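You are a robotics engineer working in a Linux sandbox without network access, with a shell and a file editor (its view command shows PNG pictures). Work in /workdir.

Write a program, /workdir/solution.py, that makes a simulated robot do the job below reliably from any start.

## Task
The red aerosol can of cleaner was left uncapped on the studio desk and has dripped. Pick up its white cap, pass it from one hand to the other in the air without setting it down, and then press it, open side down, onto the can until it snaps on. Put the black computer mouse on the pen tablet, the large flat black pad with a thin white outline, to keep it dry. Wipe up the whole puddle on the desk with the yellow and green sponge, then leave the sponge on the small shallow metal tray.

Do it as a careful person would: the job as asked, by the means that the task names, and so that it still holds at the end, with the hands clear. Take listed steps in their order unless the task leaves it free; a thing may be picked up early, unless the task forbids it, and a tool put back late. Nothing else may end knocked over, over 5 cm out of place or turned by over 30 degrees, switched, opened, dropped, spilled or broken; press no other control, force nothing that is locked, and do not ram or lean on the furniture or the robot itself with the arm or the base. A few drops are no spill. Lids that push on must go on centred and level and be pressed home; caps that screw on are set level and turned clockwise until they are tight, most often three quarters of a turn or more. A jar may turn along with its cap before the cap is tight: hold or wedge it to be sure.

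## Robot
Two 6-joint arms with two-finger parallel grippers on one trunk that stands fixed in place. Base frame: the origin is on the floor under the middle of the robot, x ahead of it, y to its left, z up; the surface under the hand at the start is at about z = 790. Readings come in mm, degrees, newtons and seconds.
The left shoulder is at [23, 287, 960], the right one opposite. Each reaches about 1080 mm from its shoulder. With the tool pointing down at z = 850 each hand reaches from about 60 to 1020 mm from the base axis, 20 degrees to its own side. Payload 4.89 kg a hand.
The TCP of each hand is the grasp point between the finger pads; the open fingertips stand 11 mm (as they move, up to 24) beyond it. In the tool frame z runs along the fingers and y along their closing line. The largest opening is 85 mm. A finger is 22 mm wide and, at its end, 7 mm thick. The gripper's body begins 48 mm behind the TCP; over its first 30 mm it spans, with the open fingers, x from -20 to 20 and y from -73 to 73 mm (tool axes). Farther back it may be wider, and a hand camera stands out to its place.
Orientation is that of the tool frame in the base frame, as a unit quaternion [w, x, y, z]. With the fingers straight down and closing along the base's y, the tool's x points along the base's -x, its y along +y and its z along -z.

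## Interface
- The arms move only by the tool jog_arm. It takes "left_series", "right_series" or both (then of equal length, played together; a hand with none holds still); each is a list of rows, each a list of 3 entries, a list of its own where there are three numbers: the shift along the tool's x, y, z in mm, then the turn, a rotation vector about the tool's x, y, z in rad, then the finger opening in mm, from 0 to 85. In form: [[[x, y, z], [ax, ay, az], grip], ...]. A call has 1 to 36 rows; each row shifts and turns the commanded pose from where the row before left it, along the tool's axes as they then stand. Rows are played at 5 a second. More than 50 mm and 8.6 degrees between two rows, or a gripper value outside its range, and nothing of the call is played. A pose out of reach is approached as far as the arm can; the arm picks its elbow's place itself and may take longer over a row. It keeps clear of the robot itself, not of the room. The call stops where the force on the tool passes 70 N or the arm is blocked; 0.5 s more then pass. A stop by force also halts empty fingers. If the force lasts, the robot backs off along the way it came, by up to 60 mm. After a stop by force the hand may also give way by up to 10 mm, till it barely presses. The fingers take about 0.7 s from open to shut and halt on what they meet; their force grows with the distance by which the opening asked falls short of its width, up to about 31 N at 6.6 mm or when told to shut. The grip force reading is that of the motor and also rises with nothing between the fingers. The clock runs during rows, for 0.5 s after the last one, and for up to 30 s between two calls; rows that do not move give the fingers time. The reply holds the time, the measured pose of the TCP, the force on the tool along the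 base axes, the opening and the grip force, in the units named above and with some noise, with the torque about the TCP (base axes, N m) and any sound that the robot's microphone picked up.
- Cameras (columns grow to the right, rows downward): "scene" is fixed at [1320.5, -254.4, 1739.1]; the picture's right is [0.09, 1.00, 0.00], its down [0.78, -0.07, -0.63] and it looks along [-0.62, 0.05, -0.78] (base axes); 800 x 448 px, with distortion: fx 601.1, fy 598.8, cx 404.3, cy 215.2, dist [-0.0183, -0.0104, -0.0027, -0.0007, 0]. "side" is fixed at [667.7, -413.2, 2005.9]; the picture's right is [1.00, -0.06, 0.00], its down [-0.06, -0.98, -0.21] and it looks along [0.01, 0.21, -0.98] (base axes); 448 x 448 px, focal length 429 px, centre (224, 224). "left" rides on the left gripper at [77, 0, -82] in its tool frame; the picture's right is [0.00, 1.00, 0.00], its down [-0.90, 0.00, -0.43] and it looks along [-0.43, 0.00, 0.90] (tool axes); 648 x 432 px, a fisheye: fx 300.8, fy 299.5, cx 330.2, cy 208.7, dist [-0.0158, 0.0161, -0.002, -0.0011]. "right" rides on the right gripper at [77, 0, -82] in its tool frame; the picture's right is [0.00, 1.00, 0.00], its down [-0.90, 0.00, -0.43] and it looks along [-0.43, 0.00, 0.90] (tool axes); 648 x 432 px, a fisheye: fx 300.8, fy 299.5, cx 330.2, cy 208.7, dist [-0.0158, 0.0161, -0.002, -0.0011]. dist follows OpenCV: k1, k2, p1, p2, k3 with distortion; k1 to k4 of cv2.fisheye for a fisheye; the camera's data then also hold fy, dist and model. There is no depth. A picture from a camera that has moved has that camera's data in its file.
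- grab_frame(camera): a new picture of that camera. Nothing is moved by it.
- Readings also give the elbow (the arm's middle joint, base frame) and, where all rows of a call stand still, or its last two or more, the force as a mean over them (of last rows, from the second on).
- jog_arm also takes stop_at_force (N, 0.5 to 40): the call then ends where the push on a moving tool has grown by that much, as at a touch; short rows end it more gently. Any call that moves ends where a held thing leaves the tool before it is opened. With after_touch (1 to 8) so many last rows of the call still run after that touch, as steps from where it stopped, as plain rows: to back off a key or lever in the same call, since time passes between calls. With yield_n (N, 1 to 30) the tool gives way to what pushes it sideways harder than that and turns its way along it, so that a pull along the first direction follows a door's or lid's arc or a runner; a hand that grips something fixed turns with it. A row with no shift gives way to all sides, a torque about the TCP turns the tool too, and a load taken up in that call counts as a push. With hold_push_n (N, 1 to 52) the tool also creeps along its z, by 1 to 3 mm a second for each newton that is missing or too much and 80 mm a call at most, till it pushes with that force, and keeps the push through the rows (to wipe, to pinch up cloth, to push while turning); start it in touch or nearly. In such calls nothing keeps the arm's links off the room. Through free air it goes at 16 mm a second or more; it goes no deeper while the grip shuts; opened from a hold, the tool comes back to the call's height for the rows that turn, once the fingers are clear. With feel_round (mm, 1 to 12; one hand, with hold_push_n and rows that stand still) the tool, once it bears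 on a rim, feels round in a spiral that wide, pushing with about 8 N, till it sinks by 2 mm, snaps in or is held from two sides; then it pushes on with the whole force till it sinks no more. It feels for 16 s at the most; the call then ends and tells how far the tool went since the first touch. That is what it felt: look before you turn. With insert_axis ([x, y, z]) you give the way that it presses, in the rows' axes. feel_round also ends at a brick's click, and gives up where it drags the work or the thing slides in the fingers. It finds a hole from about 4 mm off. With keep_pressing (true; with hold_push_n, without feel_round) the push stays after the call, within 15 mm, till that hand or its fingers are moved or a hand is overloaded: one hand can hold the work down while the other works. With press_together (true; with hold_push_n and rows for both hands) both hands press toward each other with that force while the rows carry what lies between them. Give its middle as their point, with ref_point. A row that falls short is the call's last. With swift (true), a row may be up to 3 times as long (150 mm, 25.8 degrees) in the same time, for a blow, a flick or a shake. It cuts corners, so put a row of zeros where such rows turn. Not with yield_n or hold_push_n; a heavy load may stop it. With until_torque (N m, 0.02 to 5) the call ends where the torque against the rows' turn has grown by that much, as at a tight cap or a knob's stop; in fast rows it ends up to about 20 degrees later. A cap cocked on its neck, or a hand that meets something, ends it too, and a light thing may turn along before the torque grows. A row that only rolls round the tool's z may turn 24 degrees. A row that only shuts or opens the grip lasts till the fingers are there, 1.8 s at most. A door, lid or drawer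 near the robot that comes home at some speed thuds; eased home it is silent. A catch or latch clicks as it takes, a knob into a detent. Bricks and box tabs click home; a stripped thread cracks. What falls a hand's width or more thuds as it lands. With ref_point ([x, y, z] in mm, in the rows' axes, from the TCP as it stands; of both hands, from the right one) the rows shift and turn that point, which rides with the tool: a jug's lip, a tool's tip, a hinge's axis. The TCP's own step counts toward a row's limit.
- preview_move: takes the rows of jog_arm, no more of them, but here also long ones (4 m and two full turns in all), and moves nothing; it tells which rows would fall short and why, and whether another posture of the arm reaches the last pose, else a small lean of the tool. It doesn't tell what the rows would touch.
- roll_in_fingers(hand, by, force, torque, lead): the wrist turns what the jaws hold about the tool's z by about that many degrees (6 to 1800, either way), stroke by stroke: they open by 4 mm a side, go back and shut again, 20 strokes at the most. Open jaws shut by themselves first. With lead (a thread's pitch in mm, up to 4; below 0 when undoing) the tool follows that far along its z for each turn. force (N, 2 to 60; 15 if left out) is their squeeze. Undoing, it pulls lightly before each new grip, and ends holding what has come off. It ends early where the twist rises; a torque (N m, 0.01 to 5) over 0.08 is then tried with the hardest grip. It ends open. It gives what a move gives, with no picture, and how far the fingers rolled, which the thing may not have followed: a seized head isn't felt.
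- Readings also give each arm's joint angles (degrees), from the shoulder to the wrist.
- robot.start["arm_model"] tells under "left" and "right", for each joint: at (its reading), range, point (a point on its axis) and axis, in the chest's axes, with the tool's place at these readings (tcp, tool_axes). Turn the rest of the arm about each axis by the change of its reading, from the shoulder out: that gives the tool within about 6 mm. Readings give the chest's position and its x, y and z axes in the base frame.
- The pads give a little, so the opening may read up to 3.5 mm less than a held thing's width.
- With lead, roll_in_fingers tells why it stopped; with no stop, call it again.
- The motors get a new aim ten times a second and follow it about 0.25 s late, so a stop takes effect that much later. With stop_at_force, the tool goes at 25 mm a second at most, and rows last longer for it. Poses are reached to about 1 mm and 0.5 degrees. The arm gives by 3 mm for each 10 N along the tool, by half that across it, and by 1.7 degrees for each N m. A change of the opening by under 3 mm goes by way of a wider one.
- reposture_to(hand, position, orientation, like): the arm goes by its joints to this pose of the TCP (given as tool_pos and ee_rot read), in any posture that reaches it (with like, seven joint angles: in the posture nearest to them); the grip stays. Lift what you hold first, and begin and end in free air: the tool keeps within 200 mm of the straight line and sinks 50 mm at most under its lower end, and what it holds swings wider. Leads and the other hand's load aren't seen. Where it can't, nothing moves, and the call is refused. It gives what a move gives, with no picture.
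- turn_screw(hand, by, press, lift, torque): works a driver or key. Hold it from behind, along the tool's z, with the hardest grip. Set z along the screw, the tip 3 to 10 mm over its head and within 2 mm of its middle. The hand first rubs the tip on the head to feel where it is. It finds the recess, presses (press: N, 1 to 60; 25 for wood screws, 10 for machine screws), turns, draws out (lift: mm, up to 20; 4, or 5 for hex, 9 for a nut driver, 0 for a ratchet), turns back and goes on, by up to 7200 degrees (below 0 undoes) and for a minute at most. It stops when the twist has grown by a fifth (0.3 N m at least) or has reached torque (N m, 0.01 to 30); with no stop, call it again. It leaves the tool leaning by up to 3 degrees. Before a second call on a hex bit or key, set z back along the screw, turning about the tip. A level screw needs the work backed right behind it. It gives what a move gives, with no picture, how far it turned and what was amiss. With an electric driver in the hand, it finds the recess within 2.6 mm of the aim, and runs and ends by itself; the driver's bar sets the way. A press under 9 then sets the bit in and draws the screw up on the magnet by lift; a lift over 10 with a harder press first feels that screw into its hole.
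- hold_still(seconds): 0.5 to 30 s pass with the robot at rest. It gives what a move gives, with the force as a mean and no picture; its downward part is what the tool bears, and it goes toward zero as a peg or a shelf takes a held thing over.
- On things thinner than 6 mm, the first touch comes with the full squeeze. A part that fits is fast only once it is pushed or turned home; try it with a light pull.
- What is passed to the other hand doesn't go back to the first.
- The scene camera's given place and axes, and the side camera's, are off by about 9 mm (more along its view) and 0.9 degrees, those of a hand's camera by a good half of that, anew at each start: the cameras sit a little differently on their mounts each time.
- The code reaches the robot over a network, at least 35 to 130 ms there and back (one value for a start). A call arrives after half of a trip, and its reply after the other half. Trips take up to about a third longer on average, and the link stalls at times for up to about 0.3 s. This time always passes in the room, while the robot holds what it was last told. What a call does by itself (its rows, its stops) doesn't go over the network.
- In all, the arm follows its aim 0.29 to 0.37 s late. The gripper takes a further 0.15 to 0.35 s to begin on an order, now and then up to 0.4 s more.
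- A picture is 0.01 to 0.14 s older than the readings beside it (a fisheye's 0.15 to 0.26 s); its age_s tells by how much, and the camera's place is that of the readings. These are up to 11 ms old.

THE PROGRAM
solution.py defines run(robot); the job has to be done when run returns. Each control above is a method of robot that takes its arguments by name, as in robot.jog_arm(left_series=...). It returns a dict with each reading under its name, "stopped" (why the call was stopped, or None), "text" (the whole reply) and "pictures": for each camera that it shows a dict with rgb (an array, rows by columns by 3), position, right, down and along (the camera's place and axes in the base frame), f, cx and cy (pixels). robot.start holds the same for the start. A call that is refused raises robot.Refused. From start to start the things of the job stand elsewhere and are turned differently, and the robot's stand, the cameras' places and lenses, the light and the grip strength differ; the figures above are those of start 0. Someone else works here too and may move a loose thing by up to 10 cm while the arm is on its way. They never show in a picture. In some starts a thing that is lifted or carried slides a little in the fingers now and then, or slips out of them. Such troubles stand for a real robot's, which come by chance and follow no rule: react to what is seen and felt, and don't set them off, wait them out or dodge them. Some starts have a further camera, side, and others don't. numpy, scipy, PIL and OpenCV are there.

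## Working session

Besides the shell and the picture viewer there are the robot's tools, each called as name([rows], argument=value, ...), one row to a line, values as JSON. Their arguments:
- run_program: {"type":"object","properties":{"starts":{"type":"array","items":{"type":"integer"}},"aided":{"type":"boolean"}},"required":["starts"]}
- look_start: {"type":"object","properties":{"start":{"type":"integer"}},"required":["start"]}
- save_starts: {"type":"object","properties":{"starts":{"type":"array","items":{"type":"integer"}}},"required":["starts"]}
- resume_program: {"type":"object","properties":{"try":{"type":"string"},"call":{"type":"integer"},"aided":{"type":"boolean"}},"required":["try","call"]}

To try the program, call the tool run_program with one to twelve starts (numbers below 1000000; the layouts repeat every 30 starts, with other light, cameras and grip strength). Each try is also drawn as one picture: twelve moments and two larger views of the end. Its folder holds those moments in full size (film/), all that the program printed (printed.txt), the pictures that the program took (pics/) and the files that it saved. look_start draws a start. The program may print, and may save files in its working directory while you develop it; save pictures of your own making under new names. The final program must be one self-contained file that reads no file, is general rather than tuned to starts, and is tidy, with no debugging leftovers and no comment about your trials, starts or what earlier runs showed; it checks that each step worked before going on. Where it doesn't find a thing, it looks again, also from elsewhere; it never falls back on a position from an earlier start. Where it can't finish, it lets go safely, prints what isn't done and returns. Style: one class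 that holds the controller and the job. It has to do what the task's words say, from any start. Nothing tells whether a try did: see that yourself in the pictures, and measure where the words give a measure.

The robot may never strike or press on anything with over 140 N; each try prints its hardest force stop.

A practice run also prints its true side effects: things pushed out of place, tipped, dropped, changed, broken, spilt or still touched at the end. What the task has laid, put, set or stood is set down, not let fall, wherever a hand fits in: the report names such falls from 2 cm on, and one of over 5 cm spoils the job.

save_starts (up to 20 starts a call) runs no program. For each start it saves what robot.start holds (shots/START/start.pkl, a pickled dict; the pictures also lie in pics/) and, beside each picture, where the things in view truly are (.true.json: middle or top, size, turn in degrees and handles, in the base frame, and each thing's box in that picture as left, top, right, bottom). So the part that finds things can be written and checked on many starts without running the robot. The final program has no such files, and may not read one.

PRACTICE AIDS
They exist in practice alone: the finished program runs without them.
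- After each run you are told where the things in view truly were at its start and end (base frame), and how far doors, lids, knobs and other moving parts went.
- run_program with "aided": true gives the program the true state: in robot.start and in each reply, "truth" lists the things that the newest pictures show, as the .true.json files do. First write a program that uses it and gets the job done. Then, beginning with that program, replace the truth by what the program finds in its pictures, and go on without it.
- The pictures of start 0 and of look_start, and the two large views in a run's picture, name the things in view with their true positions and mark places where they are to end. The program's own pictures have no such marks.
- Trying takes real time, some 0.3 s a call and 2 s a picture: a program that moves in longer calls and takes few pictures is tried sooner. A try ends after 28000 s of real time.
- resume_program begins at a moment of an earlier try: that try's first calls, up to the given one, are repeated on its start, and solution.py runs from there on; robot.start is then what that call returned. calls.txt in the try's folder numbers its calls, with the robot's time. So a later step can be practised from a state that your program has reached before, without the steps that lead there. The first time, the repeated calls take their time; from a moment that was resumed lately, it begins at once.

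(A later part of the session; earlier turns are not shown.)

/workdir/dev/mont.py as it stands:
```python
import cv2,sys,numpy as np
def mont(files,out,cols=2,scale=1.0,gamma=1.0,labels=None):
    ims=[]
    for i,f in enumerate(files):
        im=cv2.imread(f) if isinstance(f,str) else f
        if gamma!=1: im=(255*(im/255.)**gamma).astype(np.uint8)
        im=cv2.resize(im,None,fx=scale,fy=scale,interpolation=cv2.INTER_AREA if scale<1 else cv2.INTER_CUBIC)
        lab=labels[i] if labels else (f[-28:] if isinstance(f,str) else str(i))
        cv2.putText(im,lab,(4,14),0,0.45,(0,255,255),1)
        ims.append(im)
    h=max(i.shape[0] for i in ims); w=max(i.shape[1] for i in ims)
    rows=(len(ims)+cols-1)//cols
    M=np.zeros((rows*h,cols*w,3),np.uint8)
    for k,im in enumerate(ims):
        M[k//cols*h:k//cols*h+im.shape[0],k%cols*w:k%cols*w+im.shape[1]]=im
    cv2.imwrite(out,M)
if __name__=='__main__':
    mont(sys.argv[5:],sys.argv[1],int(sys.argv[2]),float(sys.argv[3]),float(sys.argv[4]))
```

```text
truly, parts that move: stage piano a sharp seven key turns from 0 (shut) to 3 (open) degrees: -0 at the start, -0 to -0 on the way, -0 at the end; stage piano g sharp seven key turns from 0 (shut) to 3 (open) degrees: -0 at the start, -0 to -0 on the way, -0 at the end; stage piano f sharp seven key turns from 0 (shut) to 3 (open) degrees: -0 at the start, -0 to -0 on the way, -0 at the end; stage piano c eight key turns from 0 (shut) to 3 (open) degrees: -0 at the start, -0 to -0 on the way, -0 at the end; stage piano b seven key turns from 0 (shut) to 3 (open) degrees: -0 at the start, -0 to -0 on the way, -0 at the end; stage piano a seven key turns from 0 (shut) to 3 (open) degrees: -0 at the start, -0 to -0 on the way, -0 at the end; stage piano g seven key turns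 from 0 (shut) to 3 (open) degrees: -0 at the start, -0 to -0 on the way, -0 at the end; stage piano d sharp seven key turns from 0 (shut) to 3 (open) degrees: -0 at the start, -0 to -0 on the way, -0 at the end
  20.8 s: the can is at [733. -86.]
  20.8 s: the tablet is at [ 801. -390.]
  20.8 s: the tray is at [ 613. -363.]
  20.8 s: the cap is at [631. -80.]
  20.8 s: the mouse is at [651. 238.]
  20.8 s: the sponge is at [802.  92.]
  80.1 s: the cap is passed from the left hand to the right
 102.8 s: the cap has snapped on
 106.9 s: done: press the cap onto the can
 173.2 s: the mouse is set down at [ 801. -390.]
 183.6 s: done: put the mouse on the tablet
 229.0 s: the sponge is drawn into the open
 314.5 s: done: wipe up the puddle
 345.5 s: the sponge is set down at [ 614. -363.]
 353.2 s: done: put the sponge on the tray
The job is done.

start 126: the program ran to its end; ended at 342 s after 116 calls; force stops 0; side effects: none; picture: runs/030_start126/film.png
truly, at the start (base frame, mm): lid middle [580.0, -80.0, 816.0], turned -90.0 degrees; oven cleaner can middle [716.0, -114.0, 887.0], turned 103.0 degrees; computer mouse middle [693.0, 261.0, 811.0], turned -100.0 degrees; pen tablet middle [740.0, -390.0, 794.0], turned -87.0 degrees; bench sponge middle [720.0, 32.0, 806.0]; parts tray middle [546.0, -305.0, 797.0], turned -45.0 degrees; stage piano g sharp seven key middle [477.0, -253.0, 736.0], turned to -0.0 degrees (shut 0.0, open 3.0); stage piano a sharp seven key middle [477.0, -279.0, 736.0], turned to -0.0 degrees (shut 0.0, open 3.0); stage piano f sharp seven key middle [477.0, -227.0, 736.0], turned to -0.0 degrees (shut 0.0, open 3.0); stage piano d sharp seven key middle [477.0, -184.0, 736.0], turned to -0.0 degrees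 (shut 0.0, open 3.0); stage piano a seven key middle [439.0, -266.0, 728.0], turned to -0.0 degrees (shut 0.0, open 3.0); stage piano g seven key middle [439.0, -240.0, 728.0], turned to -0.0 degrees (shut 0.0, open 3.0); stage piano b seven key middle [440.0, -291.0, 728.0], turned to -0.0 degrees (shut 0.0, open 3.0); stage piano c sharp seven key middle [477.0, -156.0, 736.0], turned to -0.0 degrees (shut 0.0, open 3.0); stage piano f seven key middle [440.0, -215.0, 728.0], turned to -0.0 degrees (shut 0.0, open 3.0); stage piano c eight key middle [450.0, -312.0, 728.0], turned to -0.0 degrees (shut 0.0, open 3.0)
truly, at the end (base frame, mm): lid middle [715.0, -113.0, 980.0], turned -85.0 degrees; oven cleaner can middle [715.0, -113.0, 887.0], turned 103.0 degrees; computer mouse middle [750.0, -390.0, 819.0], turned -89.0 degrees; pen tablet middle [740.0, -390.0, 794.0], turned -87.0 degrees; bench sponge middle [546.0, -302.0, 820.0]; parts tray middle [546.0, -305.0, 797.0], turned -45.0 degrees; stage piano f sharp three key middle [477.0, 434.0, 736.0], turned to -0.0 degrees (shut 0.0, open 3.0); stage piano g sharp three key middle [477.0, 408.0, 736.0], turned to -0.0 degrees (shut 0.0, open 3.0); wrist rest middle [615.0, 580.0, 798.0], turned -89.0 degrees; stage piano d sharp three key middle [477.0, 476.0, 736.0], turned to -0.0 degrees (shut 0.0, open 3.0); stage piano a sharp three key middle [477.0, 381.0, 736.0], turned to -0.0 degrees (shut 0.0, open 3.0); stage piano g three key middle [440.0, 420.0, 728.0], turned to -0.0 degrees (shut 0.0, open 3.0); stage piano c sharp three key middle [477.0, 504.0, 736.0], turned to -0.0 degrees (shut 0.0, open 3.0); stage piano f three key middle [440.0, 446.0, 728.0], turned to -0.0 degrees (shut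 0.0, open 3.0); stage piano e three key middle [441.0, 465.0, 728.0], turned to -0.0 degrees (shut 0.0, open 3.0); stage piano a three key middle [440.0, 395.0, 728.0], turned to -0.0 degrees (shut 0.0, open 3.0)
truly, parts that move: stage piano g sharp seven key turns from 0 (shut) to 3 (open) degrees: -0 at the start, -0 to -0 on the way, -0 at the end; stage piano a sharp seven key turns from 0 (shut) to 3 (open) degrees: -0 at the start, -0 to -0 on the way, -0 at the end; stage piano f sharp seven key turns from 0 (shut) to 3 (open) degrees: -0 at the start, -0 to -0 on the way, -0 at the end; stage piano d sharp seven key turns from 0 (shut) to 3 (open) degrees: -0 at the start, -0 to -0 on the way, -0 at the end; stage piano a seven key turns from 0 (shut) to 3 (open) degrees: -0 at the start, -0 to -0 on the way, -0 at the end; stage piano g seven key turns from 0 (shut) to 3 (open) degrees: -0 at the start, -0 to -0 on the way, -0 at the end; stage piano b seven key turns from 0 (shut) to 3 (open) degrees: -0 at the start, -0 to -0 on the way, -0 at the end; stage piano c sharp seven key turns from 0 (shut) to 3 (open) degrees: -0 at the start, -0 to -0 on the way, -0 at the end
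  20.7 s: the can is at [ 717. -113.]
  20.7 s: the tablet is at [ 751. -390.]
  20.7 s: the tray is at [ 547. -305.]
  20.7 s: the cap is at [580. -80.]
  20.7 s: the mouse is at [693. 262.]
  20.7 s: the sponge is at [720.  32.]
  81.9 s: the cap is passed from the left hand to the right
 105.1 s: the cap has snapped on
 109.2 s: done: press the cap onto the can
 182.7 s: the mouse is set down at [ 751. -389.]
 193.2 s: done: put the mouse on the tablet
 289.5 s: done: wipe up the puddle
 318.9 s: the sponge is set down at [ 547. -304.]
 336.8 s: done: put the sponge on the tray
The job is done.

start 127: the program ran to its end; ended at 355 s after 113 calls; force stops 0; side effects: none; picture: runs/030_start127/film.png
truly, at the start (base frame, mm): lid middle [580.0, -80.0, 816.0], turned -90.0 degrees; oven cleaner can middle [692.0, -66.0, 887.0], turned -15.0 degrees; computer mouse middle [544.0, 275.0, 811.0], turned -147.0 degrees; pen tablet middle [740.0, -390.0, 794.0], turned -87.0 degrees; bench sponge middle [720.0, 60.0, 806.0]; parts tray middle [530.0, -191.0, 797.0], turned -61.0 degrees
truly, at the end (base frame, mm): lid middle [690.0, -65.0, 980.0], turned -112.0 degrees; oven cleaner can middle [690.0, -65.0, 887.0], turned -15.0 degrees; computer mouse middle [751.0, -390.0, 819.0], turned 115.0 degrees; pen tablet middle [740.0, -390.0, 794.0], turned -87.0 degrees; bench sponge middle [531.0, -191.0, 820.0]; parts tray middle [530.0, -191.0, 797.0], turned -61.0 degrees; stage piano f sharp three key middle [477.0, 434.0, 736.0], turned to -0.0 degrees (shut 0.0, open 3.0); stage piano g sharp three key middle [477.0, 408.0, 736.0], turned to -0.0 degrees (shut 0.0, open 3.0); wrist rest middle [615.0, 580.0, 798.0],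 turned -89.0 degrees; stage piano d sharp three key middle [477.0, 476.0, 736.0], turned to -0.0 degrees (shut 0.0, open 3.0); stage piano a sharp three key middle [477.0, 381.0, 736.0], turned to -0.0 degrees (shut 0.0, open 3.0); stage piano g three key middle [440.0, 420.0, 728.0], turned to -0.0 degrees (shut 0.0, open 3.0); stage piano c sharp three key middle [477.0, 504.0, 736.0], turned to -0.0 degrees (shut 0.0, open 3.0); stage piano f three key middle [440.0, 446.0, 728.0], turned to -0.0 degrees (shut 0.0, open 3.0); stage piano e three key middle [441.0, 465.0, 728.0], turned to -0.0 degrees (shut 0.0, open 3.0); stage piano a three key middle [440.0, 395.0, 728.0], turned to -0.0 degrees (shut 0.0, open 3.0)
truly, parts that move: clip launcher track one pan knob turns from 0 (shut) to 270 (open) degrees: 135 at the start, 135 to 135 on the way, 135 at the end; clip launcher track two pan knob turns from 0 (shut) to 270 (open) degrees: 135 at the start, 135 to 135 on the way, 135 at the end; clip launcher track three pan knob turns from 0 (shut) to 270 (open) degrees: 135 at the start, 135 to 135 on the way, 135 at the end; clip launcher track four pan knob turns from 0 (shut) to 270 (open) degrees: 135 at the start, 135 to 135 on the way, 135 at the end; workstation c seven key turns from 0 (shut) to 3 (open) degrees: -0 at the start, -0 to -0 on the way, -0 at the end; workstation b six key turns from 0 (shut) to 3 (open) degrees: -0 at the start, -0 to -0 on the way, -0 at the end; clip launcher track five pan knob turns from 0 (shut) to 270 (open) degrees: 135 at the start, 135 to 135 on the way, 135 at the end; workstation a six key turns from 0 (shut) to 3 (open) degrees: -0 at the start, -0 to -0 on the way, -0 at the end
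  20.7 s: the can is at [692. -65.]
  20.7 s: the tablet is at [ 751. -390.]
  20.7 s: the tray is at [ 530. -191.]
  20.7 s: the cap is at [580. -80.]
  20.7 s: the mouse is at [544. 275.]
  20.7 s: the sponge is at [721.  61.]
  81.2 s: the cap is passed from the left hand to the right
 104.0 s: the cap has snapped on
 108.2 s: done: press the cap onto the can
 180.2 s: the mouse is set down at [ 750. -391.]
 189.6 s: done: put the mouse on the tablet
 306.8 s: done: wipe up the puddle
 333.1 s: the sponge is set down at [ 530. -190.]
 349.7 s: done: put the sponge on the tray
The job is done.

start 128: the program ran to its end; ended at 336 s after 117 calls; force stops 0; side effects: none; picture: runs/030_start128/film.png
truly, at the start (base frame, mm): lid middle [530.0, -80.0, 816.0], turned -90.0 degrees; oven cleaner can middle [632.0, -109.0, 887.0], turned 6.0 degrees; computer mouse middle [566.0, 268.0, 811.0], turned -135.0 degrees; pen tablet middle [690.0, -390.0, 794.0], turned -87.0 degrees; bench sponge middle [684.0, 89.0, 806.0]; parts tray middle [469.0, -415.0, 797.0], turned -11.0 degrees; workstation e five key middle [829.0, 175.0, 854.0], turned to -0.0 degrees (shut 0.0, open 3.0); workstation d five key middle [829.0, 200.0, 854.0], turned to -0.0 degrees (shut 0.0, open 3.0); workstation f five key middle [828.0, 156.0, 854.0], turned to -0.0 degrees (shut 0.0, open 3.0); workstation c five key middle [829.0, 226.0, 854.0], turned to -0.0 degrees (shut 0.0, open 3.0); workstation g five key middle [827.0, 130.0, 854.0], turned to -0.0 degrees (shut 0.0, open 3.0); workstation b four key middle [828.0, 245.0, 854.0], turned to -0.0 degrees (shut 0.0, open 3.0); workstation a four key middle [827.0, 270.0, 854.0], turned to -0.0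 degrees (shut 0.0, open 3.0); workstation a five key middle [827.0, 106.0, 854.0], turned to -0.0 degrees (shut 0.0, open 3.0); stage piano c sharp five key middle [427.0, 174.0, 736.0], turned to -0.0 degrees (shut 0.0, open 3.0); stage piano a sharp four key middle [427.0, 216.0, 736.0], turned to -0.0 degrees (shut 0.0, open 3.0)
truly, at the end (base frame, mm): lid middle [630.0, -107.0, 980.0], turned -93.0 degrees; oven cleaner can middle [630.0, -107.0, 887.0], turned 5.0 degrees; computer mouse middle [700.0, -390.0, 819.0], turned -149.0 degrees; pen tablet middle [690.0, -390.0, 794.0], turned -87.0 degrees; bench sponge middle [467.0, -416.0, 820.0]; parts tray middle [469.0, -415.0, 797.0], turned -11.0 degrees; wrist rest middle [565.0, 580.0, 798.0], turned -89.0 degrees; stage piano f sharp three key middle [427.0, 434.0, 736.0], turned to -0.0 degrees (shut 0.0, open 3.0); stage piano g sharp three key middle [427.0, 408.0, 736.0], turned to -0.0 degrees (shut 0.0, open 3.0); stage piano d sharp three key middle [427.0, 477.0, 736.0], turned to -0.0 degrees (shut 0.0, open 3.0); stage piano a sharp three key middle [427.0, 381.0, 736.0], turned to -0.0 degrees (shut 0.0, open 3.0); stage piano c sharp three key middle [427.0, 504.0, 736.0], turned to -0.0 degrees (shut 0.0, open 3.0); stage piano c sharp four key middle [427.0, 339.0, 736.0], turned to -0.0 degrees (shut 0.0, open 3.0); stage piano g three key middle [389.0, 420.0, 728.0], turned to -0.0 degrees (shut 0.0, open 3.0); stage piano f three key middle [390.0, 446.0, 728.0], turned to -0.0 degrees (shut 0.0, open 3.0); stage piano e three key middle [391.0, 465.0, 728.0], turned to -0.0 degrees (shut 0.0, open 3.0)
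truly, parts that move: workstation e five key turns from 0 (shut) to 3 (open) degrees: -0 at the start, -0 to -0 on the way, -0 at the end; workstation d five key turns from 0 (shut) to 3 (open) degrees: -0 at the start, -0 to -0 on the way, -0 at the end; workstation f five key turns from 0 (shut) to 3 (open) degrees: -0 at the start, -0 to -0 on the way, -0 at the end; workstation c five key turns from 0 (shut) to 3 (open) degrees: -0 at the start, -0 to -0 on the way, -0 at the end; workstation g five key turns from 0 (shut) to 3 (open) degrees: -0 at the start, -0 to -0 on the way, -0 at the end; workstation b four key turns from 0 (shut) to 3 (open) degrees: -0 at the start, -0 to -0 on the way, -0 at the end; workstation a four key turns from 0 (shut) to 3 (open) degrees: -0 at the start, -0 to -0 on the way, -0 at the end; workstation a five key turns from 0 (shut) to 3 (open) degrees: -0 at the start, -0 to -0 on the way, -0 at the end
  20.6 s: the can is at [ 633. -109.]
  20.6 s: the tablet is at [ 700. -390.]
  20.6 s: the tray is at [ 469. -415.]
  20.6 s: the cap is at [530. -80.]
  20.6 s: the mouse is at [567. 268.]
  20.6 s: the sponge is at [685.  89.]
  83.7 s: the cap is passed from the left hand to the right
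 103.4 s: the cap has snapped on
 107.5 s: done: press the cap onto the can
 183.2 s: the mouse is set down at [ 700. -391.]
 191.2 s: done: put the mouse on the tablet
 284.6 s: done: wipe up the puddle
 313.0 s: the sponge is set down at [ 469. -415.]
 330.6 s: done: put the sponge on the tray
The job is done.

start 129: the program ran to its end; ended at 356 s after 118 calls; force stops 0; side effects: none; picture: runs/030_start129/film.png
truly, at the start (base frame, mm): lid middle [580.0, -80.0, 816.0], turned -90.0 degrees; oven cleaner can middle [705.0, -54.0, 887.0], turned -31.0 degrees; computer mouse middle [582.0, 209.0, 811.0], turned 74.0 degrees; pen tablet middle [625.0, -555.0, 794.0], turned 107.0 degrees; bench sponge middle [726.0, 211.0, 806.0]; parts tray middle [549.0, -184.0, 797.0], turned -53.0 degrees
truly, at the end (base frame, mm): lid middle [704.0, -53.0, 980.0], turned -71.0 degrees; oven cleaner can middle [704.0, -53.0, 887.0], turned -31.0 degrees; computer mouse middle [617.0, -558.0, 819.0], turned 62.0 degrees; pen tablet middle [625.0, -555.0, 794.0], turned 107.0 degrees; bench sponge middle [550.0, -184.0, 820.0]; parts tray middle [549.0, -184.0, 797.0], turned -53.0 degrees; stage piano f sharp three key middle [477.0, 434.0, 736.0], turned to -0.0 degrees (shut 0.0, open 3.0); stage piano g sharp three key middle [477.0, 408.0, 736.0], turned to -0.0 degrees (shut 0.0, open 3.0); wrist rest middle [615.0, 580.0, 798.0], turned -89.0 degrees; stage piano a sharp three key middle [477.0, 381.0, 736.0], turned to -0.0 degrees (shut 0.0, open 3.0); stage piano d sharp three key middle [477.0, 476.0, 736.0], turned to -0.0 degrees (shut 0.0, open 3.0); stage piano g three key middle [440.0, 420.0, 728.0], turned to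 -0.0 degrees (shut 0.0, open 3.0); stage piano f three key middle [440.0, 446.0, 728.0], turned to -0.0 degrees (shut 0.0, open 3.0); stage piano c sharp three key middle [477.0, 504.0, 736.0], turned to -0.0 degrees (shut 0.0, open 3.0); stage piano a three key middle [440.0, 395.0, 728.0], turned to -0.0 degrees (shut 0.0, open 3.0); stage piano e three key middle [441.0, 465.0, 728.0], turned to -0.0 degrees (shut 0.0, open 3.0)
truly, parts that move: clip launcher track one pan knob turns from 0 (shut) to 270 (open) degrees: 135 at the start, 135 to 135 on the way, 135 at the end; clip launcher track two pan knob turns from 0 (shut) to 270 (open) degrees: 135 at the start, 135 to 135 on the way, 135 at the end; clip launcher track three pan knob turns from 0 (shut) to 270 (open) degrees: 135 at the start, 135 to 135 on the way, 135 at the end; clip launcher track four pan knob turns from 0 (shut) to 270 (open) degrees: 135 at the start, 135 to 135 on the way, 135 at the end; workstation c seven key turns from 0 (shut) to 3 (open) degrees: -0 at the start, -0 to -0 on the way, -0 at the end; workstation b six key turns from 0 (shut) to 3 (open) degrees: -0 at the start, -0 to -0 on the way, -0 at the end; clip launcher track five pan knob turns from 0 (shut) to 270 (open) degrees: 135 at the start, 135 to 135 on the way, 135 at the end; workstation a six key turns from 0 (shut) to 3 (open) degrees: -0 at the start, -0 to -0 on the way, -0 at the end
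  20.4 s: the can is at [705. -55.]
  20.4 s: the tablet is at [ 614. -558.]
  20.4 s: the tray is at [ 549. -185.]
  20.4 s: the cap is at [580. -81.]
  20.4 s: the mouse is at [582. 208.]
  20.4 s: the sponge is at [726. 210.]
  86.5 s: the cap is passed from the left hand to the right
 107.0 s: the cap has snapped on
 111.2 s: done: press the cap onto the can
 188.2 s: the mouse is set down at [ 615. -556.]
 198.7 s: done: put the mouse on the tablet
 307.7 s: done: wipe up the puddle
 334.6 s: the sponge is set down at [ 550. -184.]
 351.1 s: done: put the sponge on the tray
The job is done.
```

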